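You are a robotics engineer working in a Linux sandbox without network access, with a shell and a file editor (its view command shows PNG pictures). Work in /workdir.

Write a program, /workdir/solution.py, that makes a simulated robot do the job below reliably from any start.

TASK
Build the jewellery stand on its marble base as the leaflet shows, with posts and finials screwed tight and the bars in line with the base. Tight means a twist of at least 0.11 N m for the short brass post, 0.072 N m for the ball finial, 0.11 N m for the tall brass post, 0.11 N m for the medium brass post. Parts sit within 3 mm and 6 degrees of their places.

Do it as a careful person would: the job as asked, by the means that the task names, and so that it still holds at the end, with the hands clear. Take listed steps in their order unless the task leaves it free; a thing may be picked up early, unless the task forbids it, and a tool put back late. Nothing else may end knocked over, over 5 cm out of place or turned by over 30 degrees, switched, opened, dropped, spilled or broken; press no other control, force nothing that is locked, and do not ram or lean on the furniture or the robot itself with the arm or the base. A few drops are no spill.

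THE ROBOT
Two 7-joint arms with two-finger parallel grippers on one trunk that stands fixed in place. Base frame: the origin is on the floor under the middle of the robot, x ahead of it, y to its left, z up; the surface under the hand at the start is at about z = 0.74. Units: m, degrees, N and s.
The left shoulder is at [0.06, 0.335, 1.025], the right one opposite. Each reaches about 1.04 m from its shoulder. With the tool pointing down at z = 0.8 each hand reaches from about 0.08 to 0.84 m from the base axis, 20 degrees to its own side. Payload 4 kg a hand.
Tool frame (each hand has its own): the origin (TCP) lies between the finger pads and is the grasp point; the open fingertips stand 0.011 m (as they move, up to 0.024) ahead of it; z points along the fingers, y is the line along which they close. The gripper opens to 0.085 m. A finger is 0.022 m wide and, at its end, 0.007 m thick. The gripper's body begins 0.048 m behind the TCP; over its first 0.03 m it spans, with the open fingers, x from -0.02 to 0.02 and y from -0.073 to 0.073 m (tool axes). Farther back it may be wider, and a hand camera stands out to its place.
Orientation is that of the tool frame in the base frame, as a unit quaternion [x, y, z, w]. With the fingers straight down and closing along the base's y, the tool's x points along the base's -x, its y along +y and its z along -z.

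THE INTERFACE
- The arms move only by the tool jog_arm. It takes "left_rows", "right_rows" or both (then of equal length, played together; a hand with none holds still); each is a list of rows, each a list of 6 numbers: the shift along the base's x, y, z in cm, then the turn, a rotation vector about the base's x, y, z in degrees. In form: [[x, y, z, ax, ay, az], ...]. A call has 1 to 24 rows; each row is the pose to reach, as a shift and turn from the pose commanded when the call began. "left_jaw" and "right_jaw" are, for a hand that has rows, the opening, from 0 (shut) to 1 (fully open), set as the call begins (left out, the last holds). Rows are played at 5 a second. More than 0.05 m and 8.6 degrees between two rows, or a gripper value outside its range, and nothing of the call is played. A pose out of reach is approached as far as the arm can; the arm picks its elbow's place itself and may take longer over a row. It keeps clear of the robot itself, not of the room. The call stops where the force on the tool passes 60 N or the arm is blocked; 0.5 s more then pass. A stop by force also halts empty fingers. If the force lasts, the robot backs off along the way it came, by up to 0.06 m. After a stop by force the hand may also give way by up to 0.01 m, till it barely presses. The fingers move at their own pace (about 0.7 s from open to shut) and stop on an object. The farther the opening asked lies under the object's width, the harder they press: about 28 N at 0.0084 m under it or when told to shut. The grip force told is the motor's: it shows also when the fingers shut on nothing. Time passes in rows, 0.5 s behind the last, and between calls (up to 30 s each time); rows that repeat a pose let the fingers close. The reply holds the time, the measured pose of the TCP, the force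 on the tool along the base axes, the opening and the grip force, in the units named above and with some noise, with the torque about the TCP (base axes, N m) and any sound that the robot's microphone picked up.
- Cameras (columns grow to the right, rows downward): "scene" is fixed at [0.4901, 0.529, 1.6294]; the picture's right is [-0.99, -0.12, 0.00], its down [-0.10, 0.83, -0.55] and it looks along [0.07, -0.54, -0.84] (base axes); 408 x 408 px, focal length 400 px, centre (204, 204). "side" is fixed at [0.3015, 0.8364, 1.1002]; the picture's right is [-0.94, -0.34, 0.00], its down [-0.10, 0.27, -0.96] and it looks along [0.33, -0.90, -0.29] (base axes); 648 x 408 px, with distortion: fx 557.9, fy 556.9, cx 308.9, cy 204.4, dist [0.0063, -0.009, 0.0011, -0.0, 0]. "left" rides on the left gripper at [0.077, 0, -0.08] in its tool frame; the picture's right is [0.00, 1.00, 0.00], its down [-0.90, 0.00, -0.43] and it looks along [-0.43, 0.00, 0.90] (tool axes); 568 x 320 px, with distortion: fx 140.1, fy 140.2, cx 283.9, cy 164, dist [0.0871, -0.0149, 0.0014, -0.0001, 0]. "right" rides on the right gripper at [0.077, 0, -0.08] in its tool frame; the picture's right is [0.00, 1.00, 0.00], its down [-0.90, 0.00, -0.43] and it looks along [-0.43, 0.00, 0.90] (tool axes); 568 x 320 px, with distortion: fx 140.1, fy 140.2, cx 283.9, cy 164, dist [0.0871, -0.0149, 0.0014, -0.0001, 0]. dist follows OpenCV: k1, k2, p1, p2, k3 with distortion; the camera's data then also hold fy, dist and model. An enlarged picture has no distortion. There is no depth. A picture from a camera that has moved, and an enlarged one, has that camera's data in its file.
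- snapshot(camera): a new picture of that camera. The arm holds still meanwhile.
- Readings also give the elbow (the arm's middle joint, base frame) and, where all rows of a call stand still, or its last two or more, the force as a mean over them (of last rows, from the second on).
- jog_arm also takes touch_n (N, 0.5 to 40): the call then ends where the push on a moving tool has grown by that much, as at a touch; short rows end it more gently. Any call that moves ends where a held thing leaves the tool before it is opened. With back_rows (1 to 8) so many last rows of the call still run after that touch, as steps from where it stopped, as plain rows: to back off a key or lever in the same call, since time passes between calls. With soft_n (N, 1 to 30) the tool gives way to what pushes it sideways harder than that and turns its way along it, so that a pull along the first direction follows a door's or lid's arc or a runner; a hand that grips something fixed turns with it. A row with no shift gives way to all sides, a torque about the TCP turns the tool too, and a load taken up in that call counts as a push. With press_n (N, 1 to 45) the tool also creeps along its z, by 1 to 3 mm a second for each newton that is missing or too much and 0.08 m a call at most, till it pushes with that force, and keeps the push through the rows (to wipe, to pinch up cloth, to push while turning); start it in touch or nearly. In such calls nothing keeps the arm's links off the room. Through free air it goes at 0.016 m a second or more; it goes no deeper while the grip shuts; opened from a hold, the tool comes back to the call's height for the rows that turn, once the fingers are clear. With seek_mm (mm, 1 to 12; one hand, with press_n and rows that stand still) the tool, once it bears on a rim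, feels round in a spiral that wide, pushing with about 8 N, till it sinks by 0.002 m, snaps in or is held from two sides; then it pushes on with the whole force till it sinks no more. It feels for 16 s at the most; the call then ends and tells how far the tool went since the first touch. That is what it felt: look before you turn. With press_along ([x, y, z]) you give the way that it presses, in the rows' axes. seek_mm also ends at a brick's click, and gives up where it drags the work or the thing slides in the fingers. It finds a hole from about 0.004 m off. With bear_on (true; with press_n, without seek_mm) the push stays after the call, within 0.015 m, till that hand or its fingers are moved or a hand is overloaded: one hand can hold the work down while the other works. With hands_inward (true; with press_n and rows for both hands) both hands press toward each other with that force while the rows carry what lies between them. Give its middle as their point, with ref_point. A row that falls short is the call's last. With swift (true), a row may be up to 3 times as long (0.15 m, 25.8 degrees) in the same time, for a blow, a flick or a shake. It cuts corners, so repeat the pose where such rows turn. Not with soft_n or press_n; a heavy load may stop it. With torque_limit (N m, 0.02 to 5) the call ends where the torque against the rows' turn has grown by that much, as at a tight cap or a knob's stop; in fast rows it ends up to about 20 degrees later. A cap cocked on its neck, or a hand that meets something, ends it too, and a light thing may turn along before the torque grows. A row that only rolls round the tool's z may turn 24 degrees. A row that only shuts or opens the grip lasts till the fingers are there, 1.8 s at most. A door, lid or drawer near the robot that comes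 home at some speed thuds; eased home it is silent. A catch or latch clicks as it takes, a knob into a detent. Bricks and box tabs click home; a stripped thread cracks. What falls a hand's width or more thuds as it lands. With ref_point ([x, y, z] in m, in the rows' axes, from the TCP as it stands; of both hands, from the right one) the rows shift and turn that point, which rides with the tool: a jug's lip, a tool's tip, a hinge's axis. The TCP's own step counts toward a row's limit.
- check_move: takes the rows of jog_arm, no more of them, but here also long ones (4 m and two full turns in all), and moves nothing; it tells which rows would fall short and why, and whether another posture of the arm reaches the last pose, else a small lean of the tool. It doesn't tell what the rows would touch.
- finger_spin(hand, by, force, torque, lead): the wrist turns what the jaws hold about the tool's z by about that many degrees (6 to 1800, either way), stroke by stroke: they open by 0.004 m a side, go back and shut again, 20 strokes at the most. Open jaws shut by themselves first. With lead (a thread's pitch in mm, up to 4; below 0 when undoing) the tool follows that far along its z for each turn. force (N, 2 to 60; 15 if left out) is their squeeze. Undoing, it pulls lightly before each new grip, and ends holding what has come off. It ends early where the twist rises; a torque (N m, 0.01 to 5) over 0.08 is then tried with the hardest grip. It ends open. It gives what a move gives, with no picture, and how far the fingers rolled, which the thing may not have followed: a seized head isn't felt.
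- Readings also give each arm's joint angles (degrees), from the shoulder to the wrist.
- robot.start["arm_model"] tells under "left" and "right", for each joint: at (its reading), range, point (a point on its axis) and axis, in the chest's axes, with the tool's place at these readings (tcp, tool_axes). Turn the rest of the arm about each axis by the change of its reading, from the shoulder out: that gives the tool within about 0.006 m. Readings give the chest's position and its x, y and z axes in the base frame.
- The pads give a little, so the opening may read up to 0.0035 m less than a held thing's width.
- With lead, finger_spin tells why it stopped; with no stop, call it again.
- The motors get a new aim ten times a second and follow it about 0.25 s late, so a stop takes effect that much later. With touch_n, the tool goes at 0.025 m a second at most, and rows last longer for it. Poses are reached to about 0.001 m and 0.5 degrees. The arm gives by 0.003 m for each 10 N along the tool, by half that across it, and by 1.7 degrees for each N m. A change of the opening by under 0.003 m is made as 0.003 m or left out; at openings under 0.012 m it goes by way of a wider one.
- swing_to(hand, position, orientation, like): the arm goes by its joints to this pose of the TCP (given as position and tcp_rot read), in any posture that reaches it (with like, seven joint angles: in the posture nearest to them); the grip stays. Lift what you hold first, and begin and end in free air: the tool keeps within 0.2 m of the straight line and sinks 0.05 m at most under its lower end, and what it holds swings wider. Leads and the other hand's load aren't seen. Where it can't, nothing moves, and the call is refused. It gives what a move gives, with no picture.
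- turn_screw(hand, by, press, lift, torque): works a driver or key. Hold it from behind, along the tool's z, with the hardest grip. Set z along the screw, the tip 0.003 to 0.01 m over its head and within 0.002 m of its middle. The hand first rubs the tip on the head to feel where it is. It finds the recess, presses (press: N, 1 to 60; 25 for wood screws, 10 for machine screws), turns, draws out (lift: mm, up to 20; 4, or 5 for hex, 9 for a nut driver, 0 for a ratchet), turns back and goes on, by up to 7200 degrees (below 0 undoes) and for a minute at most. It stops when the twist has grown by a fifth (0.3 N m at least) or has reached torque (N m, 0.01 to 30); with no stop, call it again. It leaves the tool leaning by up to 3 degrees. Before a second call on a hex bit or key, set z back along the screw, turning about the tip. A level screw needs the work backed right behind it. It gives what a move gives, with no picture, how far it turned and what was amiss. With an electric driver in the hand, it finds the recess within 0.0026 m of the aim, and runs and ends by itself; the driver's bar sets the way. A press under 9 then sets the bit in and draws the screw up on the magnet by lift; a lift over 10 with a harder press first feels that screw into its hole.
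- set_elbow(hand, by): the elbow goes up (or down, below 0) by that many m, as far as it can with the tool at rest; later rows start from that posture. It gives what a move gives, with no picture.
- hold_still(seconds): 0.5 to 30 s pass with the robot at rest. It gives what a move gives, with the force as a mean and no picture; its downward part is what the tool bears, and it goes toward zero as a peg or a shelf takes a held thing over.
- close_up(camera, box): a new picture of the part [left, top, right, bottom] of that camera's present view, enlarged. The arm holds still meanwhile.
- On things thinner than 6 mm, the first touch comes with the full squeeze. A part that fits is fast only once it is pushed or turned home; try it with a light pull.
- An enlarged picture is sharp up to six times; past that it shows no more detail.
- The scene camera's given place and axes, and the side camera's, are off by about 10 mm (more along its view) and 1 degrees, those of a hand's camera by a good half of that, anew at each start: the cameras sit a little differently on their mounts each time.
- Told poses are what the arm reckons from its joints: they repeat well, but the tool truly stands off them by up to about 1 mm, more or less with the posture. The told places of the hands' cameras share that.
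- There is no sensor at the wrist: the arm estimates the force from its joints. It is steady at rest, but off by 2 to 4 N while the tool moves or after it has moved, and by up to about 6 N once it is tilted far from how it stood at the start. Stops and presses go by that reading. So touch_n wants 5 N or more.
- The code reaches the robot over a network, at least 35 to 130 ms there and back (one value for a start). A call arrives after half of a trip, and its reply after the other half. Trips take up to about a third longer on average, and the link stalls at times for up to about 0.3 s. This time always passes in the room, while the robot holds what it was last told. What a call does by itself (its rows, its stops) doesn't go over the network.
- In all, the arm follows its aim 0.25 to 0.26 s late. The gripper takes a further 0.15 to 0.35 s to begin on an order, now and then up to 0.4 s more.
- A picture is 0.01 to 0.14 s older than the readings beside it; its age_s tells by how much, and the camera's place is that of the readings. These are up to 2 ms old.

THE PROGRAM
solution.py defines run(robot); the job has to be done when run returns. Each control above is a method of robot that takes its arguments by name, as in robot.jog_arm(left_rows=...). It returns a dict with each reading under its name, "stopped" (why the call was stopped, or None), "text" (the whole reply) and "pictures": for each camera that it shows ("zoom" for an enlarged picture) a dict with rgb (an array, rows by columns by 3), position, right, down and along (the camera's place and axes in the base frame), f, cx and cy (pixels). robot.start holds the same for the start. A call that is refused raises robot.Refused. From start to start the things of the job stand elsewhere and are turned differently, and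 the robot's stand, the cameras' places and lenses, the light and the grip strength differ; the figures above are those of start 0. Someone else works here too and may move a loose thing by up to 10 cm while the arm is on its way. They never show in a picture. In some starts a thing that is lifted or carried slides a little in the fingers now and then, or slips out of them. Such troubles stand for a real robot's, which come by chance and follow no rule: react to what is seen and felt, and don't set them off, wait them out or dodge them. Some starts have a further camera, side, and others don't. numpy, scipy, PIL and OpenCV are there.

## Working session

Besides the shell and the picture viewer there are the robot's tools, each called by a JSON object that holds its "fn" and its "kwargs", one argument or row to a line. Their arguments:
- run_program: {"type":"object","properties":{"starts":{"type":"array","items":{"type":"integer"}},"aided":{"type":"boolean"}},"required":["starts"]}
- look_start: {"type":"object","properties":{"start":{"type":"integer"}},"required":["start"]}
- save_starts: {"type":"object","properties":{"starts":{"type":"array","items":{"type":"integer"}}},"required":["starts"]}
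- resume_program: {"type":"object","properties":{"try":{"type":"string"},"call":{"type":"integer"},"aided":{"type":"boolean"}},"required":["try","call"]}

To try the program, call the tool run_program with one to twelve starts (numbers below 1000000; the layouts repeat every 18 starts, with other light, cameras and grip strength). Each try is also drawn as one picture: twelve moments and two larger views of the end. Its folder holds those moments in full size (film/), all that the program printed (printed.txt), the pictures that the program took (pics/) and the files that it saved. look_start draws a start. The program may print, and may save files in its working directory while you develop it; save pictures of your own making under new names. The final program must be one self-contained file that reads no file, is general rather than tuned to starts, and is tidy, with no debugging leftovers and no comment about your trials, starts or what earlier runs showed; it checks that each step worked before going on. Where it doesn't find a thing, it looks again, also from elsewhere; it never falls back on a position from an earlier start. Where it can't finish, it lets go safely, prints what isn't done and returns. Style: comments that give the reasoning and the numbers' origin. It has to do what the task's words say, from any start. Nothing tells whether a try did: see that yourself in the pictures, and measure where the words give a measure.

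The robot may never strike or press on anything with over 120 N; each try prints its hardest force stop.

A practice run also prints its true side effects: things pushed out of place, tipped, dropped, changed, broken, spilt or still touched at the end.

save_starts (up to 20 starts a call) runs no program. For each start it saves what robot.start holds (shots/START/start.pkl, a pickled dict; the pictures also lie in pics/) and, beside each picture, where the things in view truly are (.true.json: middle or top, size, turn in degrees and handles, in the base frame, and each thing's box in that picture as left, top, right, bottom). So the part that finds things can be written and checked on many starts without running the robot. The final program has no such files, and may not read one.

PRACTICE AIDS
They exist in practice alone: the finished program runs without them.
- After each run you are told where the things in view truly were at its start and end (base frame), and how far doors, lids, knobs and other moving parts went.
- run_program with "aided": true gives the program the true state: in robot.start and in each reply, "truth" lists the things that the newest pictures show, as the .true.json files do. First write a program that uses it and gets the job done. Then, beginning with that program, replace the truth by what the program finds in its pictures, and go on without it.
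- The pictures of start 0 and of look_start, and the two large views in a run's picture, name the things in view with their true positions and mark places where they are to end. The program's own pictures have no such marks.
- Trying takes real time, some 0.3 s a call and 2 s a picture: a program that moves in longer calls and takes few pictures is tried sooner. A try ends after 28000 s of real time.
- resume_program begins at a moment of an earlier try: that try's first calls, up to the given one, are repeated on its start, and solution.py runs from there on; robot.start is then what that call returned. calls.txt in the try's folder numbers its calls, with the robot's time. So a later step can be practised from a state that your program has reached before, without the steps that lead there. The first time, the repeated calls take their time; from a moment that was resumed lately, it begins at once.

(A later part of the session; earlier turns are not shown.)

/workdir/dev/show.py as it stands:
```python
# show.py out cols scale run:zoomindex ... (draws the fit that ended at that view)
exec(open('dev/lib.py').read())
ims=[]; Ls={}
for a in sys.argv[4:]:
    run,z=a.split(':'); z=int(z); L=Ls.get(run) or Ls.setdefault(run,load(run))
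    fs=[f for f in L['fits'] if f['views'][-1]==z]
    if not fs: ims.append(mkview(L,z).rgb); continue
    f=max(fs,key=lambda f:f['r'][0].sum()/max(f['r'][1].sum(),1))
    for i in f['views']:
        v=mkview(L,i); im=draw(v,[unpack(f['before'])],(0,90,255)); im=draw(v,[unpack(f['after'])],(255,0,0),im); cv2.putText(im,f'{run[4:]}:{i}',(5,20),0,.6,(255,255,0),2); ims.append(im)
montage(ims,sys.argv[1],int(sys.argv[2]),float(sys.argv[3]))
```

{"fn": "run_program", "kwargs": {
  "starts": [55,57,59,60,61,62,63,64,65,66,68,69],
  "aided": true
}}

```text
start 55: the program did not end by itself; ended at 84 s after 60 calls; force stops 0; side effects: none; picture: runs/024_start55/film.png
truly, at the start (base frame, m): brass collar middle [0.524, 0.343, 0.75], turned -94.0 degrees; walnut bar middle [0.508, -0.27, 0.761], turned -90.0 degrees; brass collar middle [0.521, 0.283, 0.75], turned -94.0 degrees; walnut bar middle [0.552, -0.323, 0.761], turned 81.0 degrees; brass collar middle [0.517, 0.223, 0.75], turned -94.0 degrees; walnut bar middle [0.602, -0.27, 0.761], turned -90.0 degrees; ring cone middle [0.657, -0.32, 0.773], turned 135.0 degrees; ring cone middle [0.654, -0.21, 0.773], turned -90.0 degrees; ring cone middle [0.654, -0.27, 0.773], turned -90.0 degrees; trinket pot middle [0.725, -0.315, 0.758], turned -90.0 degrees; trinket pot lid middle [0.739, -0.206, 0.758], turned -100.0 degrees; short brass post middle [0.685, 0.273, 0.785], turned -94.0 degrees; ball finial middle [0.604, 0.338, 0.757], turned -94.0 degrees; tall brass post middle [0.681, 0.213, 0.82], turned -94.0 degrees; ball finial middle [0.6, 0.278, 0.757], turned -94.0 degrees; medium brass post middle [0.689, 0.332, 0.803], turned -94.0 degrees
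truly, at the end (base frame, m): brass collar middle [0.524, 0.343, 0.75], turned -94.0 degrees; walnut bar middle [0.508, -0.27, 0.761], turned -90.0 degrees; brass collar middle [0.521, 0.283, 0.75], turned -94.0 degrees; walnut bar middle [0.552, -0.323, 0.761], turned 81.0 degrees; brass collar middle [0.517, 0.223, 0.75], turned -94.0 degrees; walnut bar middle [0.602, -0.27, 0.761], turned -90.0 degrees; ring cone middle [0.657, -0.32, 0.773], turned 135.0 degrees; ring cone middle [0.654, -0.21, 0.773], turned -90.0 degrees; ring cone middle [0.654, -0.27, 0.773], turned -90.0 degrees; trinket pot middle [0.725, -0.315, 0.758], turned -90.0 degrees; trinket pot lid middle [0.739, -0.206, 0.758], turned -100.0 degrees; short brass post middle [0.685, 0.273, 0.785], turned -94.0 degrees; ball finial middle [0.604, 0.338, 0.757], turned -94.0 degrees; tall brass post middle [0.681, 0.213, 0.82], turned -94.0 degrees; ball finial middle [0.6, 0.278, 0.757], turned -94.0 degrees; medium brass post middle [0.689, 0.332, 0.803], turned -94.0 degrees

start 57: the program ran to its end; ended at 1893 s after 1028 calls; force stops 0; side effects: none; picture: runs/024_start57/film.png
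truly, at the start (base frame, m): brass collar middle [0.577, 0.39, 0.75], turned -91.0 degrees; walnut bar middle [0.558, -0.22, 0.761], turned -90.0 degrees; brass collar middle [0.576, 0.33, 0.75], turned -91.0 degrees; walnut bar middle [0.605, -0.22, 0.761], turned -90.0 degrees; brass collar middle [0.575, 0.27, 0.75], turned -91.0 degrees; walnut bar middle [0.652, -0.22, 0.761], turned -90.0 degrees; ring cone middle [0.704, -0.28, 0.773], turned -90.0 degrees; ring cone middle [0.704, -0.16, 0.773], turned -90.0 degrees; ring cone middle [0.704, -0.22, 0.773], turned -90.0 degrees; trinket pot middle [0.775, -0.265, 0.758], turned -90.0 degrees; trinket pot lid middle [0.775, -0.175, 0.758], turned -90.0 degrees; short brass post middle [0.741, 0.327, 0.785], turned -91.0 degrees; ball finial middle [0.657, 0.389, 0.757], turned -91.0 degrees; tall brass post middle [0.739, 0.267, 0.82], turned -91.0 degrees; ball finial middle [0.656, 0.329, 0.757], turned -91.0 degrees; medium brass post middle [0.742, 0.387, 0.803], turned -91.0 degrees
truly, at the end (base frame, m): brass collar middle [0.662, 0.168, 0.765], turned -91.0 degrees; walnut bar middle [0.662, 0.167, 0.84], turned -90.0 degrees; brass collar middle [0.662, 0.061, 0.765], turned -106.0 degrees; walnut bar middle [0.661, 0.059, 0.91], turned -90.0 degrees; brass collar middle [0.663, -0.047, 0.765], turned -91.0 degrees; walnut bar middle [0.662, -0.047, 0.875], turned -92.0 degrees; ring cone middle [0.704, -0.28, 0.773], turned -90.0 degrees; ring cone middle [0.704, -0.16, 0.773], turned -90.0 degrees; ring cone middle [0.704, -0.22, 0.773], turned -90.0 degrees; trinket pot middle [0.775, -0.265, 0.758], turned -90.0 degrees; trinket pot lid middle [0.775, -0.175, 0.758], turned -90.0 degrees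; short brass post middle [0.662, 0.167, 0.81], turned -119.0 degrees; ball finial middle [0.662, 0.167, 0.856], turned -117.0 degrees; tall brass post middle [0.662, 0.06, 0.845], turned -106.0 degrees; ball finial middle [0.656, 0.329, 0.757], turned -105.0 degrees; medium brass post middle [0.662, -0.047, 0.828], turned -109.0 degrees
[685] Trouble: the bar slipped out of the fingers.
[1451] Trouble: the post's end is not where it was expected.
[1533] Trouble: the post's end is not where it was expected.
[1619] Trouble: the post's end is not where it was expected.
[1703] Trouble: the post's end is not where it was expected.
[1790] Trouble: the post's end is not where it was expected.
[1876] Trouble: the post's end is not where it was expected.
[1876] Not done: the middle finial, tight and with its bar in line; the pink cone; the teal cone; the cream cone; the pot; the lid; the last check of the rig

start 59: the program ran to its end; ended at 1780 s after 1006 calls; force stops 0; side effects: none; picture: runs/024_start59/film.png
truly, at the start (base frame, m): brass collar middle [0.541, 0.357, 0.75], turned -93.0 degrees; walnut bar middle [0.508, -0.27, 0.761], turned -90.0 degrees; brass collar middle [0.538, 0.297, 0.75], turned -93.0 degrees; walnut bar middle [0.55, -0.315, 0.761], turned 79.0 degrees; brass collar middle [0.534, 0.237, 0.75], turned -93.0 degrees; walnut bar middle [0.602, -0.27, 0.761], turned -90.0 degrees; ring cone middle [0.654, -0.33, 0.773], turned -90.0 degrees; ring cone middle [0.654, -0.21, 0.773], turned -90.0 degrees; ring cone middle [0.654, -0.27, 0.773], turned -90.0 degrees; trinket pot middle [0.725, -0.315, 0.758], turned -90.0 degrees; trinket pot lid middle [0.713, -0.213, 0.758], turned 6.0 degrees; short brass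 post middle [0.702, 0.287, 0.785], turned -93.0 degrees; ball finial middle [0.621, 0.352, 0.757], turned -93.0 degrees; tall brass post middle [0.699, 0.228, 0.82], turned -93.0 degrees; ball finial middle [0.618, 0.292, 0.757], turned -93.0 degrees; medium brass post middle [0.706, 0.347, 0.803], turned -93.0 degrees
truly, at the end (base frame, m): brass collar middle [0.614, 0.117, 0.765], turned -90.0 degrees; walnut bar middle [0.614, 0.116, 0.84], turned -90.0 degrees; brass collar middle [0.613, 0.01, 0.765], turned -124.0 degrees; walnut bar middle [0.613, 0.01, 0.91], turned 88.0 degrees; brass collar middle [0.613, -0.097, 0.765], turned -91.0 degrees; walnut bar middle [0.612, -0.097, 0.875], turned -90.0 degrees; ring cone middle [0.536, 0.115, 0.788], turned -124.0 degrees; ring cone middle [0.535, 0.068, 0.788], turned -120.0 degrees; ring cone middle [0.535, 0.021, 0.788], turned -90.0 degrees; trinket pot middle [0.535, -0.07, 0.773], turned -76.0 degrees; trinket pot lid middle [0.536, -0.07, 0.793], turned 36.0 degrees; short brass post middle [0.613, 0.117, 0.81], turned -120.0 degrees; ball finial middle [0.613, 0.117, 0.856], turned -119.0 degrees; tall brass post middle [0.613, 0.01, 0.845], turned -114.0 degrees; ball finial middle [0.613, 0.01, 0.926], turned -116.0 degrees; medium brass post middle [0.613, -0.097, 0.828], turned -114.0 degrees
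[1780] The stand is built.

start 60: the program ran to its end; ended at 752 s after 402 calls; force stops 0; side effects: none; picture: runs/024_start60/film.png
truly, at the start (base frame, m): brass collar middle [0.521, 0.237, 0.75], turned -89.0 degrees; walnut bar middle [0.508, -0.37, 0.761], turned -90.0 degrees; brass collar middle [0.522, 0.177, 0.75], turned -89.0 degrees; walnut bar middle [0.555, -0.37, 0.761], turned -90.0 degrees; brass collar middle [0.524, 0.117, 0.75], turned -89.0 degrees; walnut bar middle [0.602, -0.37, 0.761], turned -90.0 degrees; ring cone middle [0.654, -0.43, 0.773], turned -90.0 degrees; ring cone middle [0.654, -0.31, 0.773], turned -90.0 degrees; ring cone middle [0.654, -0.37, 0.773], turned -90.0 degrees; trinket pot middle [0.725, -0.415, 0.758], turned -90.0 degrees; trinket pot lid middle [0.725, -0.325, 0.758], turned -90.0 degrees; short brass post middle [0.687, 0.18, 0.785], turned -89.0 degrees; ball finial middle [0.601, 0.238, 0.757], turned -89.0 degrees; tall brass post middle [0.689, 0.12, 0.82], turned -89.0 degrees; ball finial middle [0.602, 0.179, 0.757], turned -89.0 degrees; medium brass post middle [0.686, 0.24, 0.803], turned -89.0 degrees
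truly, at the end (base frame, m): brass collar middle [0.613, 0.017, 0.765], turned -90.0 degrees; walnut bar middle [0.508, -0.37, 0.761], turned -90.0 degrees; brass collar middle [0.613, -0.09, 0.765], turned -94.0 degrees; walnut bar middle [0.555, -0.37, 0.761], turned -90.0 degrees; brass collar middle [0.612, -0.197, 0.765], turned -89.0 degrees; walnut bar middle [0.602, -0.37, 0.761], turned -90.0 degrees; ring cone middle [0.654, -0.43, 0.773], turned -90.0 degrees; ring cone middle [0.654, -0.31, 0.773], turned -90.0 degrees; ring cone middle [0.654, -0.37, 0.773], turned -90.0 degrees; trinket pot middle [0.725, -0.415, 0.758], turned -90.0 degrees; trinket pot lid middle [0.725, -0.325, 0.758], turned -90.0 degrees; short brass post middle [0.613, 0.017, 0.81], turned -125.0 degrees; ball finial middle [0.601, 0.238, 0.757], turned -87.0 degrees; tall brass post middle [0.689, 0.12, 0.82], turned -89.0 degrees; ball finial middle [0.602, 0.179, 0.757], turned -89.0 degrees; medium brass post middle [0.616, 0.253, 0.753], turned -102.0 degrees
[415] Trouble: the thread of the medium post does not take.
[448] Trouble: no hand can take the medium post from where it is.
[516] Trouble: no hand can take the medium post from where it is.
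[585] Trouble: no hand can take the medium post from where it is.
[651] Trouble: no hand can take the medium post from where it is.
[718] Trouble: no hand can take the medium post from where it is.
[718] Not done: the medium post, tight; the tall post, tight; the left bar; the middle bar; the right bar; the left finial, tight and with its bar in line;

start 61: the program ran to its end; ended at 1820 s after 1043 calls; force stops 0; side effects: none; picture: runs/024_start61/film.png
truly, at the start (base frame, m): brass collar middle [0.532, 0.347, 0.75], turned -93.0 degrees; walnut bar middle [0.508, -0.27, 0.761], turned -90.0 degrees; brass collar middle [0.529, 0.287, 0.75], turned -93.0 degrees; walnut bar middle [0.555, -0.27, 0.761], turned -90.0 degrees; brass collar middle [0.526, 0.227, 0.75], turned -93.0 degrees; walnut bar middle [0.602, -0.27, 0.761], turned -90.0 degrees; ring cone middle [0.652, -0.312, 0.773], turned -2.0 degrees; ring cone middle [0.749, -0.091, 0.75], turned -109.0 degrees; ring cone middle [0.654, -0.27, 0.773], turned -90.0 degrees; trinket pot middle [0.732, -0.297, 0.758], turned 169.0 degrees; trinket pot lid middle [0.725, -0.225, 0.758], turned -90.0 degrees; short brass post middle [0.694, 0.278, 0.785], turned -93.0 degrees; ball finial middle [0.612, 0.342, 0.757], turned -93.0 degrees; tall brass post middle [0.691, 0.218, 0.82], turned -93.0 degrees; ball finial middle [0.609, 0.282, 0.757], turned -93.0 degrees; medium brass post middle [0.697, 0.338, 0.803], turned -93.0 degrees
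truly, at the end (base frame, m): brass collar middle [0.612, 0.117, 0.765], turned -92.0 degrees; walnut bar middle [0.612, 0.117, 0.84], turned -90.0 degrees; brass collar middle [0.612, 0.01, 0.765], turned -123.0 degrees; walnut bar middle [0.612, 0.011, 0.91], turned -90.0 degrees; brass collar middle [0.612, -0.097, 0.765], turned -92.0 degrees; walnut bar middle [0.613, -0.096, 0.875], turned -90.0 degrees; ring cone middle [0.534, 0.116, 0.788], turned 58.0 degrees; ring cone middle [0.534, 0.069, 0.788], turned 107.0 degrees; ring cone middle [0.534, 0.021, 0.788], turned 0.0 degrees; trinket pot middle [0.535, -0.07, 0.773], turned 172.0 degrees; trinket pot lid middle [0.535, -0.07, 0.793], turned -90.0 degrees; short brass post middle [0.612, 0.117, 0.81], turned -120.0 degrees; ball finial middle [0.612, 0.117, 0.856], turned -112.0 degrees; tall brass post middle [0.612, 0.01, 0.845], turned -121.0 degrees; ball finial middle [0.612, 0.01, 0.926], turned -120.0 degrees; medium brass post middle [0.612, -0.097, 0.828], turned -119.0 degrees
[1639] Trouble: the pot is not where it was expected.
[1820] The stand is built.

start 62: the program ran to its end; ended at 1813 s after 1020 calls; force stops 0; side effects: none; picture: runs/024_start62/film.png
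truly, at the start (base frame, m): brass collar middle [0.523, 0.336, 0.75], turned -94.0 degrees; walnut bar middle [0.508, -0.27, 0.761], turned -90.0 degrees; brass collar middle [0.518, 0.276, 0.75], turned -94.0 degrees; walnut bar middle [0.555, -0.27, 0.761], turned -90.0 degrees; brass collar middle [0.513, 0.216, 0.75], turned -94.0 degrees; walnut bar middle [0.602, -0.27, 0.761], turned -90.0 degrees; ring cone middle [0.654, -0.33, 0.773], turned -90.0 degrees; ring cone middle [0.654, -0.21, 0.773], turned -90.0 degrees; ring cone middle [0.654, -0.27, 0.773], turned -90.0 degrees; trinket pot middle [0.725, -0.315, 0.758], turned -90.0 degrees; trinket pot lid middle [0.725, -0.225, 0.758], turned -90.0 degrees; short brass post middle [0.682, 0.263, 0.785], turned -94.0 degrees; ball finial middle [0.602, 0.33, 0.757], turned -94.0 degrees; tall brass post middle [0.678, 0.204, 0.82], turned -94.0 degrees; ball finial middle [0.598, 0.27, 0.757], turned -94.0 degrees; medium brass post middle [0.687, 0.323, 0.803], turned -94.0 degrees
truly, at the end (base frame, m): brass collar middle [0.612, 0.117, 0.765], turned -94.0 degrees; walnut bar middle [0.613, 0.117, 0.84], turned -90.0 degrees; brass collar middle [0.612, 0.009, 0.765], turned -97.0 degrees; walnut bar middle [0.612, 0.01, 0.91], turned -90.0 degrees; brass collar middle [0.613, -0.097, 0.765], turned -94.0 degrees; walnut bar middle [0.613, -0.097, 0.875], turned -90.0 degrees; ring cone middle [0.534, 0.115, 0.788], turned -165.0 degrees; ring cone middle [0.535, 0.068, 0.788], turned -121.0 degrees; ring cone middle [0.534, 0.021, 0.788], turned 0.0 degrees; trinket pot middle [0.535, -0.07, 0.773], turned -76.0 degrees; trinket pot lid middle [0.534, -0.07, 0.793], turned -90.0 degrees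; short brass post middle [0.612, 0.117, 0.81], turned -121.0 degrees; ball finial middle [0.612, 0.117, 0.856], turned -116.0 degrees; tall brass post middle [0.612, 0.01, 0.845], turned -120.0 degrees; ball finial middle [0.612, 0.01, 0.926], turned -117.0 degrees; medium brass post middle [0.613, -0.097, 0.828], turned -118.0 degrees
[157] Trouble: the collar is not where it was expected.
[1813] The stand is built.

start 63: the program ran to its end; ended at 1884 s after 1050 calls; force stops 0; side effects: none; picture: runs/024_start63/film.png
truly, at the start (base frame, m): brass collar middle [0.58, 0.4, 0.75], turned -96.0 degrees; walnut bar middle [0.558, -0.22, 0.761], turned -90.0 degrees; brass collar middle [0.573, 0.34, 0.75], turned -96.0 degrees; walnut bar middle [0.605, -0.22, 0.761], turned -90.0 degrees; brass collar middle [0.567, 0.281, 0.75], turned -96.0 degrees; walnut bar middle [0.652, -0.22, 0.761], turned -90.0 degrees; ring cone middle [0.705, -0.265, 0.773], turned -93.0 degrees; ring cone middle [0.704, -0.16, 0.773], turned -90.0 degrees; ring cone middle [0.704, -0.22, 0.773], turned -90.0 degrees; trinket pot middle [0.777, -0.253, 0.758], turned 138.0 degrees; trinket pot lid middle [0.775, -0.175, 0.758], turned -90.0 degrees; short brass post middle [0.737, 0.323, 0.785], turned -96.0 degrees; ball finial middle [0.659, 0.392, 0.757], turned -96.0 degrees; tall brass post middle [0.731, 0.263, 0.82], turned -96.0 degrees; ball finial middle [0.653, 0.332, 0.757], turned -96.0 degrees; medium brass post middle [0.744, 0.383, 0.803], turned -96.0 degrees
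truly, at the end (base frame, m): brass collar middle [0.664, 0.167, 0.765], turned -91.0 degrees; walnut bar middle [0.665, 0.166, 0.84], turned -90.0 degrees; brass collar middle [0.665, 0.06, 0.765], turned -111.0 degrees; walnut bar middle [0.663, 0.06, 0.91], turned -91.0 degrees; brass collar middle [0.664, -0.048, 0.765], turned -108.0 degrees; walnut bar middle [0.663, -0.047, 0.875], turned 89.0 degrees; ring cone middle [0.586, 0.164, 0.788], turned -128.0 degrees; ring cone middle [0.586, 0.117, 0.788], turned -120.0 degrees; ring cone middle [0.586, 0.07, 0.788], turned -15.0 degrees; trinket pot middle [0.586, -0.02, 0.773], turned 138.0 degrees; trinket pot lid middle [0.586, -0.019, 0.793], turned -90.0 degrees; short brass post middle [0.664, 0.167, 0.81], turned -122.0 degrees; ball finial middle [0.664, 0.167, 0.856], turned -121.0 degrees; tall brass post middle [0.664, 0.06, 0.845], turned -123.0 degrees; ball finial middle [0.664, 0.06, 0.926], turned -128.0 degrees; medium brass post middle [0.663, -0.047, 0.828], turned -126.0 degrees
[176] Trouble: the collar is not where it was expected.
[1884] The stand is built.

start 64: the program ran to its end; ended at 1865 s after 1003 calls; force stops 0; side effects: none; picture: runs/024_start64/film.png
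truly, at the start (base frame, m): brass collar middle [0.591, 0.254, 0.75], turned -99.0 degrees; walnut bar middle [0.558, -0.37, 0.761], turned -90.0 degrees; brass collar middle [0.581, 0.195, 0.75], turned -99.0 degrees; walnut bar middle [0.605, -0.37, 0.761], turned -90.0 degrees; brass collar middle [0.572, 0.136, 0.75], turned -99.0 degrees; walnut bar middle [0.652, -0.37, 0.761], turned -90.0 degrees; ring cone middle [0.704, -0.43, 0.773], turned -90.0 degrees; ring cone middle [0.704, -0.31, 0.773], turned -90.0 degrees; ring cone middle [0.704, -0.37, 0.773], turned -90.0 degrees; trinket pot middle [0.775, -0.391, 0.758], turned 176.0 degrees; trinket pot lid middle [0.766, -0.298, 0.758], turned 12.0 degrees; short brass post middle [0.744, 0.169, 0.785], turned -99.0 degrees; ball finial middle [0.67, 0.241, 0.757], turned -99.0 degrees; tall brass post middle [0.735, 0.109, 0.82], turned -99.0 degrees; ball finial middle [0.66, 0.182, 0.757], turned -99.0 degrees; medium brass post middle [0.754, 0.228, 0.803], turned -99.0 degrees
truly, at the end (base frame, m): brass collar middle [0.663, 0.017, 0.765], turned -100.0 degrees; walnut bar middle [0.662, 0.017, 0.84], turned -90.0 degrees; brass collar middle [0.663, -0.09, 0.765], turned -99.0 degrees; walnut bar middle [0.662, -0.09, 0.91], turned -91.0 degrees; brass collar middle [0.661, -0.196, 0.765], turned -100.0 degrees; walnut bar middle [0.661, -0.196, 0.875], turned -90.0 degrees; ring cone middle [0.584, 0.015, 0.788], turned -45.0 degrees; ring cone middle [0.584, -0.032, 0.788], turned -135.0 degrees; ring cone middle [0.584, -0.078, 0.788], turned -75.0 degrees; trinket pot middle [0.584, -0.169, 0.773], turned 176.0 degrees; trinket pot lid middle [0.584, -0.17, 0.793], turned 73.0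 degrees; short brass post middle [0.662, 0.017, 0.81], turned -118.0 degrees; ball finial middle [0.662, 0.017, 0.856], turned -119.0 degrees; tall brass post middle [0.662, -0.09, 0.845], turned -115.0 degrees; ball finial middle [0.662, -0.09, 0.926], turned -129.0 degrees; medium brass post middle [0.662, -0.197, 0.828], turned -116.0 degrees
[1865] The stand is built.

start 65: the program ran to its end; ended at 1805 s after 1028 calls; force stops 0; side effects: none; picture: runs/024_start65/film.png
truly, at the start (base frame, m): brass collar middle [0.544, 0.458, 0.75], turned -94.0 degrees; walnut bar middle [0.508, -0.17, 0.761], turned -90.0 degrees; brass collar middle [0.54, 0.399, 0.75], turned -94.0 degrees; walnut bar middle [0.555, -0.17, 0.761], turned -90.0 degrees; brass collar middle [0.536, 0.339, 0.75], turned -94.0 degrees; walnut bar middle [0.602, -0.17, 0.761], turned -90.0 degrees; ring cone middle [0.654, -0.23, 0.773], turned -90.0 degrees; ring cone middle [0.654, -0.11, 0.773], turned -90.0 degrees; ring cone middle [0.669, -0.18, 0.773], turned -146.0 degrees; trinket pot middle [0.733, -0.223, 0.758], turned -118.0 degrees; trinket pot lid middle [0.725, -0.125, 0.758], turned -90.0 degrees; short brass post middle [0.704, 0.387, 0.785], turned -94.0 degrees; ball finial middle [0.624, 0.453, 0.757], turned -94.0 degrees; tall brass post middle [0.7, 0.328, 0.82], turned -94.0 degrees; ball finial middle [0.62, 0.393, 0.757], turned -94.0 degrees; medium brass post middle [0.709, 0.447, 0.803], turned -94.0 degrees
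truly, at the end (base frame, m): brass collar middle [0.61, 0.219, 0.765], turned -89.0 degrees; walnut bar middle [0.61, 0.218, 0.84], turned -90.0 degrees; brass collar middle [0.611, 0.11, 0.765], turned -109.0 degrees; walnut bar middle [0.611, 0.11, 0.91], turned -90.0 degrees; brass collar middle [0.612, 0.005, 0.765], turned -90.0 degrees; walnut bar middle [0.612, 0.003, 0.875], turned -90.0 degrees; ring cone middle [0.533, 0.215, 0.788], turned -135.0 degrees; ring cone middle [0.533, 0.168, 0.788], turned -124.0 degrees; ring cone middle [0.533, 0.122, 0.788], turned -86.0 degrees; trinket pot middle [0.534, 0.031, 0.773], turned -105.0 degrees; trinket pot lid middle [0.535, 0.031, 0.793], turned -60.0 degrees; short brass post middle [0.611, 0.218, 0.81], turned -113.0 degrees; ball finial middle [0.611, 0.218, 0.856], turned -113.0 degrees; tall brass post middle [0.611, 0.111, 0.845], turned -116.0 degrees; ball finial middle [0.611, 0.111, 0.926], turned -112.0 degrees; medium brass post middle [0.612, 0.004, 0.828], turned -117.0 degrees
[218] Trouble: the short post slipped out of the fingers.
[1805] The stand is built.

start 66: the program ran to its end; ended at 1226 s after 733 calls; force stops 0; side effects: none; picture: runs/024_start66/film.png
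truly, at the start (base frame, m): brass collar middle [0.576, 0.393, 0.75], turned -87.0 degrees; walnut bar middle [0.558, -0.22, 0.761], turned -90.0 degrees; brass collar middle [0.579, 0.333, 0.75], turned -87.0 degrees; walnut bar middle [0.605, -0.22, 0.761], turned -90.0 degrees; brass collar middle [0.582, 0.273, 0.75], turned -87.0 degrees; walnut bar middle [0.652, -0.22, 0.761], turned -90.0 degrees; ring cone middle [0.715, -0.27, 0.773], turned 8.0 degrees; ring cone middle [0.704, -0.16, 0.773], turned -90.0 degrees; ring cone middle [0.704, -0.22, 0.773], turned -90.0 degrees; trinket pot middle [0.784, -0.266, 0.758], turned -36.0 degrees; trinket pot lid middle [0.775, -0.175, 0.758], turned -90.0 degrees; short brass post middle [0.744, 0.341, 0.785], turned -87.0 degrees; ball finial middle [0.656, 0.397, 0.757], turned -87.0 degrees; tall brass post middle [0.746, 0.281, 0.82], turned -87.0 degrees; ball finial middle [0.659, 0.337, 0.757], turned -87.0 degrees; medium brass post middle [0.741, 0.401, 0.803], turned -87.0 degrees
truly, at the end (base frame, m): brass collar middle [0.662, 0.167, 0.765], turned -88.0 degrees; walnut bar middle [0.662, 0.168, 0.84], turned -91.0 degrees; brass collar middle [0.663, 0.06, 0.765], turned -88.0 degrees; walnut bar middle [0.662, 0.061, 0.91], turned -90.0 degrees; brass collar middle [0.662, -0.046, 0.765], turned -89.0 degrees; walnut bar middle [0.663, -0.046, 0.875], turned -90.0 degrees; ring cone middle [0.715, -0.27, 0.773], turned 8.0 degrees; ring cone middle [0.704, -0.16, 0.773], turned -90.0 degrees; ring cone middle [0.704, -0.22, 0.773], turned -90.0 degrees; trinket pot middle [0.784, -0.266, 0.758], turned -36.0 degrees; trinket pot lid middle [0.775, -0.175, 0.758], turned -90.0 degrees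; short brass post middle [0.662, 0.167, 0.81], turned -91.0 degrees; ball finial middle [0.627, 0.349, 0.756], turned 72.0 degrees; tall brass post middle [0.662, 0.06, 0.845], turned -92.0 degrees; ball finial middle [0.659, 0.337, 0.757], turned -88.0 degrees; medium brass post middle [0.662, -0.047, 0.828], turned -91.0 degrees
[748] Trouble: the finial slipped out of the fingers.
[823] Trouble: the fingers did not meet the finial.
[894] Trouble: the fingers did not meet the finial.
[970] Trouble: the fingers did not meet the finial.
[1033] Trouble: the fingers did not meet the finial.
[1220] Trouble: no finial's thread takes on the short post.
[1220] Not done: the left finial, tight and with its bar in line; the right finial, tight and with its bar in line; the middle finial, tight and with its bar

start 68: the program ran to its end; ended at 1685 s after 1039 calls; force stops 0; side effects: none; picture: runs/024_start68/film.png
truly, at the start (base frame, m): brass collar middle [0.531, 0.356, 0.75], turned -95.0 degrees; walnut bar middle [0.508, -0.27, 0.761], turned -90.0 degrees; brass collar middle [0.525, 0.296, 0.75], turned -95.0 degrees; walnut bar middle [0.555, -0.27, 0.761], turned -90.0 degrees; brass collar middle [0.52, 0.236, 0.75], turned -95.0 degrees; walnut bar middle [0.602, -0.27, 0.761], turned -90.0 degrees; ring cone middle [0.654, -0.33, 0.773], turned -90.0 degrees; ring cone middle [0.654, -0.21, 0.773], turned -90.0 degrees; ring cone middle [0.654, -0.27, 0.773], turned -90.0 degrees; trinket pot middle [0.725, -0.315, 0.758], turned -90.0 degrees; trinket pot lid middle [0.725, -0.225, 0.758], turned -90.0 degrees; short brass post middle [0.69, 0.281, 0.785], turned -95.0 degrees; ball finial middle [0.61, 0.349, 0.757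], turned -95.0 degrees; tall brass post middle [0.685, 0.222, 0.82], turned -95.0 degrees; ball finial middle [0.605, 0.289, 0.757], turned -95.0 degrees; medium brass post middle [0.695, 0.341, 0.803], turned -95.0 degrees
truly, at the end (base frame, m): brass collar middle [0.612, 0.117, 0.765], turned -93.0 degrees; walnut bar middle [0.612, 0.118, 0.84], turned -90.0 degrees; brass collar middle [0.613, 0.009, 0.765], turned -125.0 degrees; walnut bar middle [0.612, 0.01, 0.91], turned -91.0 degrees; brass collar middle [0.612, -0.097, 0.765], turned -94.0 degrees; walnut bar middle [0.611, -0.097, 0.875], turned -92.0 degrees; ring cone middle [0.534, 0.115, 0.788], turned -165.0 degrees; ring cone middle [0.534, 0.069, 0.788], turned -120.0 degrees; ring cone middle [0.534, 0.021, 0.788], turned 0.0 degrees; trinket pot middle [0.535, -0.07, 0.773], turned -76.0 degrees; trinket pot lid middle [0.535, -0.069, 0.793], turned -90.0 degrees; short brass post middle [0.612, 0.117, 0.81], turned -116.0 degrees; ball finial middle [0.612, 0.117, 0.856], turned -119.0 degrees; tall brass post middle [0.612, 0.01, 0.845], turned -115.0 degrees; ball finial middle [0.612, 0.01, 0.926], turned -104.0 degrees; medium brass post middle [0.612, -0.097, 0.828], turned -111.0 degrees
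[1685] The stand is built.

start 69: the program did not end by itself; ended at 80 s after 59 calls; force stops 0; side effects: none; picture: runs/024_start69/film.png
truly, at the start (base frame, m): brass collar middle [0.587, 0.244, 0.75], turned -89.0 degrees; walnut bar middle [0.558, -0.37, 0.761], turned -90.0 degrees; brass collar middle [0.588, 0.184, 0.75], turned -89.0 degrees; walnut bar middle [0.605, -0.37, 0.761], turned -90.0 degrees; brass collar middle [0.59, 0.124, 0.75], turned -89.0 degrees; walnut bar middle [0.648, -0.427, 0.761], turned -82.0 degrees; ring cone middle [0.704, -0.43, 0.773], turned -90.0 degrees; ring cone middle [0.704, -0.31, 0.773], turned -90.0 degrees; ring cone middle [0.704, -0.37, 0.773], turned -90.0 degrees; trinket pot middle [0.775, -0.415, 0.758], turned -90.0 degrees; trinket pot lid middle [0.768, -0.353, 0.758], turned 177.0 degrees; short brass post middle [0.753, 0.188, 0.785], turned -89.0 degrees; ball finial middle [0.667, 0.246, 0.757], turned -89.0 degrees; tall brass post middle [0.755, 0.129, 0.82], turned -89.0 degrees; ball finial middle [0.668, 0.186, 0.757], turned -89.0 degrees; medium brass post middle [0.752, 0.248, 0.803], turned -89.0 degrees
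truly, at the end (base frame, m): brass collar middle [0.587, 0.244, 0.75], turned -89.0 degrees; walnut bar middle [0.558, -0.37, 0.761], turned -90.0 degrees; brass collar middle [0.588, 0.184, 0.75], turned -89.0 degrees; walnut bar middle [0.605, -0.37, 0.761], turned -90.0 degrees; brass collar middle [0.59, 0.124, 0.75], turned -89.0 degrees; walnut bar middle [0.648, -0.427, 0.761], turned -82.0 degrees; ring cone middle [0.704, -0.43, 0.773], turned -90.0 degrees; ring cone middle [0.704, -0.31, 0.773], turned -90.0 degrees; ring cone middle [0.704, -0.37, 0.773], turned -90.0 degrees; trinket pot middle [0.775, -0.415, 0.758], turned -90.0 degrees; trinket pot lid middle [0.768, -0.353, 0.758], turned 177.0 degrees; short brass post middle [0.753, 0.188, 0.785], turned -89.0 degrees; ball finial middle [0.667, 0.246, 0.757], turned -89.0 degrees; tall brass post middle [0.755, 0.129, 0.82], turned -89.0 degrees; ball finial middle [0.668, 0.186, 0.757], turned -89.0 degrees; medium brass post middle [0.752, 0.248, 0.803], turned -89.0 degrees
```

```bash
cd /workdir; for s in 55 69; do echo == $s; ls runs/024_start$s; cat runs/024_start$s/printed.txt | tail -5; cat runs/024_start$s/log.txt | cut -c1-250; tail -2 runs/024_start$s/calls.txt | cut -c1-200; done; for s in 57 59 60 61 62 63 64 65 66 68; do echo $s $(grep -h "cpu" runs/024_start$s/log.txt) $(grep -h "STEP 2 " runs/024_start$s/log.txt); done; ls -la --time-style=full-iso runs/024_start*/film.png | awk '{print $7,$9}'
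```

```text
== 55
calls.txt
film
film.png
log.txt
pics
printed.txt
solution.py
[   1    1.1] STEP 1 finding the parts and standing them up
[  60   84.0]   e_marble brass z26 [0.93 0.99 0.97 0.98 0.97 0.95 0.86 0.93 0.95 0.99 0.91 0.96 0.94 0.97] [265 236 228 238 181 213 241 281 111 112 191 201 157 147] moved [3.  0.2 0. ] err [  43.2 -213.1   18.5]
59 84.0 s jog_arm
60 84.2 s close_up
== 69
calls.txt
film
film.png
log.txt
pics
printed.txt
solution.py
[   1    1.1] STEP 1 finding the parts and standing them up
[  59   79.8]   e_marble brass z26 [0.84 0.98 0.95 0.97 0.98 0.97 0.92 0.96 0.98 0.97 0.91 0.96 0.96 0.99] [219 183 223 248 185 181 243 262 112 103 174 204 153 150] moved [ 4.9 -0.4  0. ] err [  20.2 -214.2   18.5]
58 79.8 s jog_arm
59 79.8 s close_up
57 [1028 1892.7] cpu 197 [ 61 117.2] STEP 2 the left collar
59 [1006 1779.8] cpu 104 [ 61 84.3] STEP 2 the left collar
60 [ 402 752.1] cpu 264 [ 60 86.6] STEP 2 the left collar
61 [1043 1820.0] cpu 114 [ 80 116.1] STEP 2 the left collar
62 [1020 1813.4] cpu 128 [ 61 114.6] STEP 2 the left collar
63 [1050 1884.2] cpu 117 [ 61 84.1] STEP 2 the left collar
64 [1003 1864.7] cpu 99 [ 60 117.7] STEP 2 the left collar
65 [1028 1805.1] cpu 138 [ 61 82.1] STEP 2 the left collar
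66 [ 733 1225.6] cpu 183 [ 61 80.3] STEP 2 the left collar
68 [1039 1685.2] cpu 109 [ 61 117.6] STEP 2 the left collar
00:00:00.000000000 runs/024_start55/film.png
00:00:00.000000000 runs/024_start57/film.png
00:00:00.000000000 runs/024_start59/film.png
00:00:00.000000000 runs/024_start60/film.png
00:00:00.000000000 runs/024_start61/film.png
00:00:00.000000000 runs/024_start62/film.png
00:00:00.000000000 runs/024_start63/film.png
00:00:00.000000000 runs/024_start64/film.png
00:00:00.000000000 runs/024_start65/film.png
00:00:00.000000000 runs/024_start66/film.png
00:00:00.000000000 runs/024_start68/film.png
00:00:00.000000000 runs/024_start69/film.png
```

```bash
cd /workdir && grep -A22 "STEP 6" runs/024_start60/log.txt | cut -c1-200; echo; grep -A32 "STEP 11" runs/024_start66/log.txt | cut -c1-180; echo; grep -A12 "STEP 13" runs/024_start57/log.txt | cut -c1-180; grep "post's end z" runs/024_start57/log.txt | cut -c1-180
```

```text
[ 215  342.0] STEP 6 the medium post, tight
[ 221  351.8]   at medium post z62 [0.6 0.8] [222 155] moved [-0.4  0.4 -0.6] err [ 0.   0.6 -0.6]
[ 225  358.2]   at_load medium post z63 [0.81] [142] moved [ 0.2  0.4 -0.3] err [ 0.3  0.3 -0.3]
[ 226  359.8] FETCHED medium post left tilt 18 shift 0.0 yaw 165 165 w 0.0158
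[ 232  367.9]   at collar z65 [0.92 0.86] [160 147] moved [ 0.7  0.8 -0.2] err [ 0.5  0.3 -0.2]
[ 234  369.5]   at_load medium post z66 [0.44] [43] moved [ 6.9 -2.  -2.8] err [ 7.7 -2.2 -3.2] tilt 1
[ 236  372.8]     stopped in row 1 (left hand): TOUCH ([0.5982, -0.1929, 0.8658], [4.6, -0.9, -2.7])
[ 238  375.9]   holds False
[ 243  380.8]   at collar z68 [0.88 0.92] [156 157] moved [ 0.   0.1 -0.1] err [ 0.5  0.3 -0.1]
[ 245  382.3]   at_load medium post z69 [0.21] [92] moved [ 2.  -2.9  0.2] err [ 9.4 -5.  -1.2] tilt 7
[ 247  385.6]     stopped in row 1 (left hand): TOUCH ([0.5989, -0.1923, 0.8701], [1.4, 1.0, 0.5])
[ 248  386.9]     stopped in row 1 (left hand): TOUCH ([0.5987, -0.1932, 0.87], [2.6, 0.6, -0.2])
[ 251  398.2]   holds False
[ 252  399.4] INSERTED False [-3.4 -4.6 18.8]
[ 258  410.3]     stopped in row 1 (left hand): TOUCH ([0.6829, 0.2407, 0.8508], [1.2, 0.8, 0.4])
[ 259  411.6]     stopped in row 1 (left hand): TOUCH ([0.6832, 0.2407, 0.8508], [1.0, 0.8, -0.2])
[ 261  415.2] PRINT Trouble: the thread of the medium post does not take.
[ 288  448.5]   e_marble brass z81 [0.   0.86 0.88 0.93 0.88 0.   0.9  0.88 0.96 0.9  0.88 0.82] [  0 139 187 209 139   0 115 183 140 192 223 114] moved [-0.5 -0.2  0. ] err [-46.2   0.1  40.5]
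[ 288  448.5] SURVEY [ 0.573 -0.09 ] -0.1 [('tray', [0.602, 0.178], 1), ('tray', [0.62, -0.372], -1), ('leaflet', [0.783, -0.011], -1)]
[ 288  448.5]    medium post LYING err [0.5 0.2 0. ] tilt 90; finial err [  1.4 -59.8  -0. ]
[ 288  448.5] PRINT Trouble: no hand can take the medium post from where it is.
[ 316  515.5]   e_marble brass z93 [0.   0.85 0.89 0.9  0.84 0.   0.93 0.89 0.96 0.9  0.88 0.84] [  0 141 188 208 141   0 113 191 150 193 223 119] moved [-0.5 -0.3  0. ] err [-46.1  -0.   40.5]
[ 316  515.5] SURVEY [ 0.573 -0.09 ] -0.1 [('tray', [0.602, 0.178], 1), ('tray', [0.62, -0.372], -1), ('leaflet', [0.782, -0.011], -1)]

[ 444  728.3] STEP 11 the left finial, tight and with its bar in line
[ 450  738.5]   at finial z106 [0.93 1.  ] [199 164] moved [ 0.7  0.2 -0.2] err [ 0.3 -0.6 -0.2]
[ 455  744.3]   at_load finial z107 [0.96] [120] moved [-0.2  0.  -0.4] err [ 0.4 -0.5 -0.4]
[ 456  746.0] FETCHED finial left tilt 0 shift 0.0 yaw 105 105 w 0.0209
[ 457  747.6]     stopped in row 3 (left hand): the held thing left the tool ([0.6559, 0.3964, 0.8972], [-0.3, -0.1, -0.3])
[ 457  747.6] PRINT Trouble: the finial slipped out of the fingers.
[ 484  783.0]   e_marble brass z119 [0.89 0.93 0.81 0.75 0.91 0.89 0.   0.91 0.91 0.8  0.89 0.  ] [ 62 181 159 298 275  72   0 129 156 317 189   0] moved [-0.2 -0.2  0. ] err [-45.
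[ 484  783.0] SURVEY [0.6229 0.06  ] 0.0 [('tray', [0.66, 0.336], 3), ('tray', [0.67, -0.22], 1), ('leaflet', [0.834, 0.059], 0)]
[ 484  783.0]    finial err [-1.5 -2.5  1. ] tilt 74; finial err [  1.9 -61.1  -0. ]
[ 490  817.3]   at finial z121 [0.68 0.62] [198 160] moved [ 1.6  2.8 -0.9] err [0.1 0.3 0.1] tilt 74
[ 494  822.8] PRINT Trouble: the fingers did not meet the finial.
[ 521  855.8]   e_marble brass z133 [0.91 0.92 0.77 0.75 0.93 0.92 0.   0.91 0.92 0.8  0.85 0.  ] [ 57 181 159 297 272  72   0 133 156 318 192   0] moved [-0.2 -0.4  0. ] err [-45.
[ 521  855.8] SURVEY [0.6229 0.06  ] 0.0 [('tray', [0.66, 0.336], 3), ('tray', [0.67, -0.22], 1), ('leaflet', [0.834, 0.059], 0)]
[ 521  855.8]    finial err [  1.9 -61.1  -0. ]
[ 527  887.0]   at finial z135 [0.68 0.65] [197 163] moved [ 2.1  1.9 -0.8] err [ 1.  -0.4  0.2] tilt 71
[ 531  893.5] PRINT Trouble: the fingers did not meet the finial.
[ 558  927.0]   e_marble brass z147 [0.88 0.9  0.82 0.76 0.94 0.89 0.   0.9  0.92 0.81 0.85 0.  ] [ 56 182 157 297 273  72   0 135 154 318 192   0] moved [-0.3 -0.4  0. ] err [-45.
[ 558  927.0] SURVEY [0.6229 0.06  ] 0.0 [('tray', [0.66, 0.336], 3), ('tray', [0.67, -0.22], 1), ('leaflet', [0.834, 0.059], 0)]
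[ 558  927.0]    finial err [  1.8 -61.1  -0. ]
[ 564  964.9]   at finial z149 [0.71 0.74] [203 141] moved [ 2.4  0.9 -0.9] err [ 0.7 -0.2  0.1] tilt 71
[ 568  970.3] PRINT Trouble: the fingers did not meet the finial.
[ 595 1001.5]   e_marble brass z161 [0.88 0.95 0.79 0.74 0.9  0.89 0.   0.87 0.9  0.82 0.87 0.  ] [ 60 182 155 299 269  72   0 130 153 320 192   0] moved [-0.3 -0.4  0. ] err [-45.
[ 595 1001.5] SURVEY [0.6229 0.06  ] 0.0 [('tray', [0.66, 0.336], 3), ('tray', [0.67, -0.22], 1), ('leaflet', [0.834, 0.059], 0)]
[ 595 1001.5]    finial err [  1.9 -61.1  -0. ]
[ 601 1026.3]   at finial z163 [0.75 0.8 ] [201 137] moved [ 2.   0.9 -0.9] err [ 0.7 -1.1  1.1] tilt 75
[ 605 1032.9] PRINT Trouble: the fingers did not meet the finial.
[ 632 1065.2]   e_marble brass z175 [0.89 0.93 0.81 0.78 0.94 0.88 0.   0.9  0.89 0.8  0.87 0.  ] [ 57 182 153 294 274  73   0 132 155 320 188   0] moved [-0.3 -0.4  0. ] err [-45.
[ 632 1065.2] SURVEY [0.6229 0.06  ] 0.0 [('tray', [0.66, 0.336], 3), ('tray', [0.67, -0.22], 1), ('leaflet', [0.834, 0.059], 0)]
[ 632 1065.2]    finial err [  1.8 -61.2  -0. ]
[ 638 1090.2]   at finial z177 [0.71 0.7 ] [203 151] moved [ 2.2  0.7 -0.9] err [ 0.6 -1.4  0.1] tilt 71
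[ 643 1096.5]   at_load finial z178 [0.57] [121] moved [-1.2 -0.4  1. ] err [ 0.4 -1.9  2. ] tilt 72
[ 644 1098.1] FETCHED finial left tilt 0 shift 0.0 yaw 165 135 w 0.0216
[ 649 1102.8]   at post's end z180 [0.89 0.78] [56 54] moved [0.2 0.  0.2] 

[ 765 1424.3] STEP 13 the middle finial, tight and with its bar in line
[ 772 1437.7]   at finial z156 [0.99 0.99] [198 161] moved [ 0.   0.4 -0.2] err [-0.1 -0.1 -0.2]
[ 776 1443.3]   at_load finial z157 [1.] [134] moved [-0.3  0.1 -0.6] err [-0.5 -0.2 -0.6]
[ 777 1445.0] FETCHED finial left tilt 0 shift 0.0 yaw 180 180 w 0.0212
[ 782 1451.0]   at post's end z159 [0.31 0.42] [55 53] moved [-2.   0.1  0.8] 
[ 782 1451.0] PRINT Trouble: the post's end is not where it was expected.
[ 814 1496.8]   e_marble brass z171 [0.85 0.92 0.75 0.88 0.94 0.93 0.   0.94 0.94 0.91 0.95 0.  ] [ 54 192 182 338 282  73   0 138 193 329 164   0] moved [-0.   0.1  0. ] err [-44.
[ 814 1496.8] SURVEY [0.6231 0.0601] -0.1 [('tray', [0.656, 0.328], -1), ('tray', [0.672, -0.22], 0), ('leaflet', [0.822, 0.136], 0)]
[ 814 1496.8]    
[ 820 1518.9]   at finial z173 [1. 1.] [197 161] moved [ 0.1  0.4 -0.3] err [ 0.3 -0.  -0.3]
[ 824 1524.4]   at_load finial z174 [0.99] [136] moved [-0.2  0.1 -0.8] err [ 0.1  0.2 -0.8]
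[ 825 1526.0] FETCHED finial left tilt 0 shift 0.0 yaw 180 180 w 0.0212
[ 831 1533.0]   at post's end z176 [0.38 0.42] [55 53] moved [-1.9  0.3  1. ] 
[ 496  893.3]   at post's end z127 [0.93 0.94] [54 53] moved [ 0.4 -0.6 -0. ] 
[ 656 1178.5]   at post's end z143 [0.98 0.86] [49 29] moved [ 0.8  0.4 -0. ] 
[ 782 1451.0]   at post's end z159 [0.31 0.42] [55 53] moved [-2.   0.1  0.8] 
[ 831 1533.0]   at post's end z176 [0.38 0.42] [55 53] moved [-1.9  0.3  1. ] 
[ 878 1618.6]   at post's end z193 [0.35 0.44] [55 54] moved [-1.9  0.2  1.1] 
[ 925 1702.6]   at post's end z210 [0.31 0.4 ] [55 53] moved [-2.   0.   0.8] 
[ 973 1789.8]   at post's end z227 [0.41 0.4 ] [54 53] moved [-2.   0.5  1. ] 
[1020 1876.4]   at post's end z244 [0.38 0.38] [55 53] moved [-2.   0.4  0.9] 
```

```bash
cd /workdir && free -m; cat /sys/fs/cgroup/memory.max /sys/fs/cgroup/memory.peak /sys/fs/cgroup/memory.events 2>/dev/null; dmesg 2>/dev/null | tail -5; ulimit -a | grep -i "mem\|cpu"; cat dev/v11.py; ls runs/024_start55/pics | head -5; df -h . | tail -1
```

```text
               total        used        free      shared  buff/cache   available
Mem:            3984         331        3705          13         143        3653
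Swap:              0           0           0
max locked memory           (kbytes, -l) 8192
max memory size             (kbytes, -m) unlimited
cpu time                   (seconds, -t) unlimited
virtual memory              (kbytes, -v) unlimited
# full survey offline on logged views
exec(open('dev/lib.py').read())
import types
def true_of(thing, truth):
    key = {'collar': 'collar', 'bar': 'bar', 'finial': 'finial'}.get(thing.name, thing.name.split()[0] if 'post' in thing.name else thing.name.split()[-1])
    c = [t for t in truth if key in t['name'] and (key != 'pot' or 'lid' not in t['name'])]
    return min(c, key=lambda t: length(t['centre'] - thing.middle)) if c else None
_far=fit_at_rest; TR=[]
def fit_at_rest(t,*a): r=_far(t,*a); TR.append(f"{t.name[:4]}{'' if t.upright else '~'}{r[0].sum()/max(r[1].sum(),1):.2f}"); return r
for run in sys.argv[1:]:
    L=load(run); t0=time.time(); TR.clear()
    job=Job(types.SimpleNamespace(start=pickle.load(open('shots/0/start.pkl','rb'))))
    V={i:mkview(L,i) for i in range(1,27)}
    for i,v in V.items(): v.camera=job.hands[int(6<i<20)].camera; v.correct(v.camera.offset)
    def cal(hand,ov):
        views=[V[i] for i in (range(13,20) if hand.side=='right' else range(20,27))]
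        assert calibrate(hand.camera,views+[v for v in ov if v.camera is hand.camera],job.marble); return views
    job.calibrate=cal; views=[V[i] for i in range(1,13)]
    job.place_marble(views); t1=time.time(); job.fixtures=find_fixtures(views,job.marble); t2=time.time()
    try: job.place_parts(views,False)
    except Trouble as e: print(e)
    T=[t for v in views for t in v.truth]
    print(run,job.marble.foot,round(job.marble.yaw,2),[(t.name,t.foot[:2].round(3).tolist(),round(t.yaw)) for t in job.fixtures],'cpu',np.diff([t0,t1,t2,time.time()]).round())
    print('   ',' '.join(TR)); print('   ',' '.join(f"{p.name[:4]}{((p.middle-true_of(p,T)['centre'])*1000).round().astype(int)}" for p in job.parts if p.foot is not None))
000_left.json
000_left.png
000_right.json
000_right.png
000_scene.json
/dev/vda        252G  3.7G   78G   5% /
```

```bash
cd /workdir && python dev/show.py tmp/s.png 3 0.75 024_start60:63 024_start60:66 024_start60:69 024_start66:121 024_start66:135 024_start57:159 024_start60:74 024_start60:75 024_start60:72
```

```text
(no output)
```

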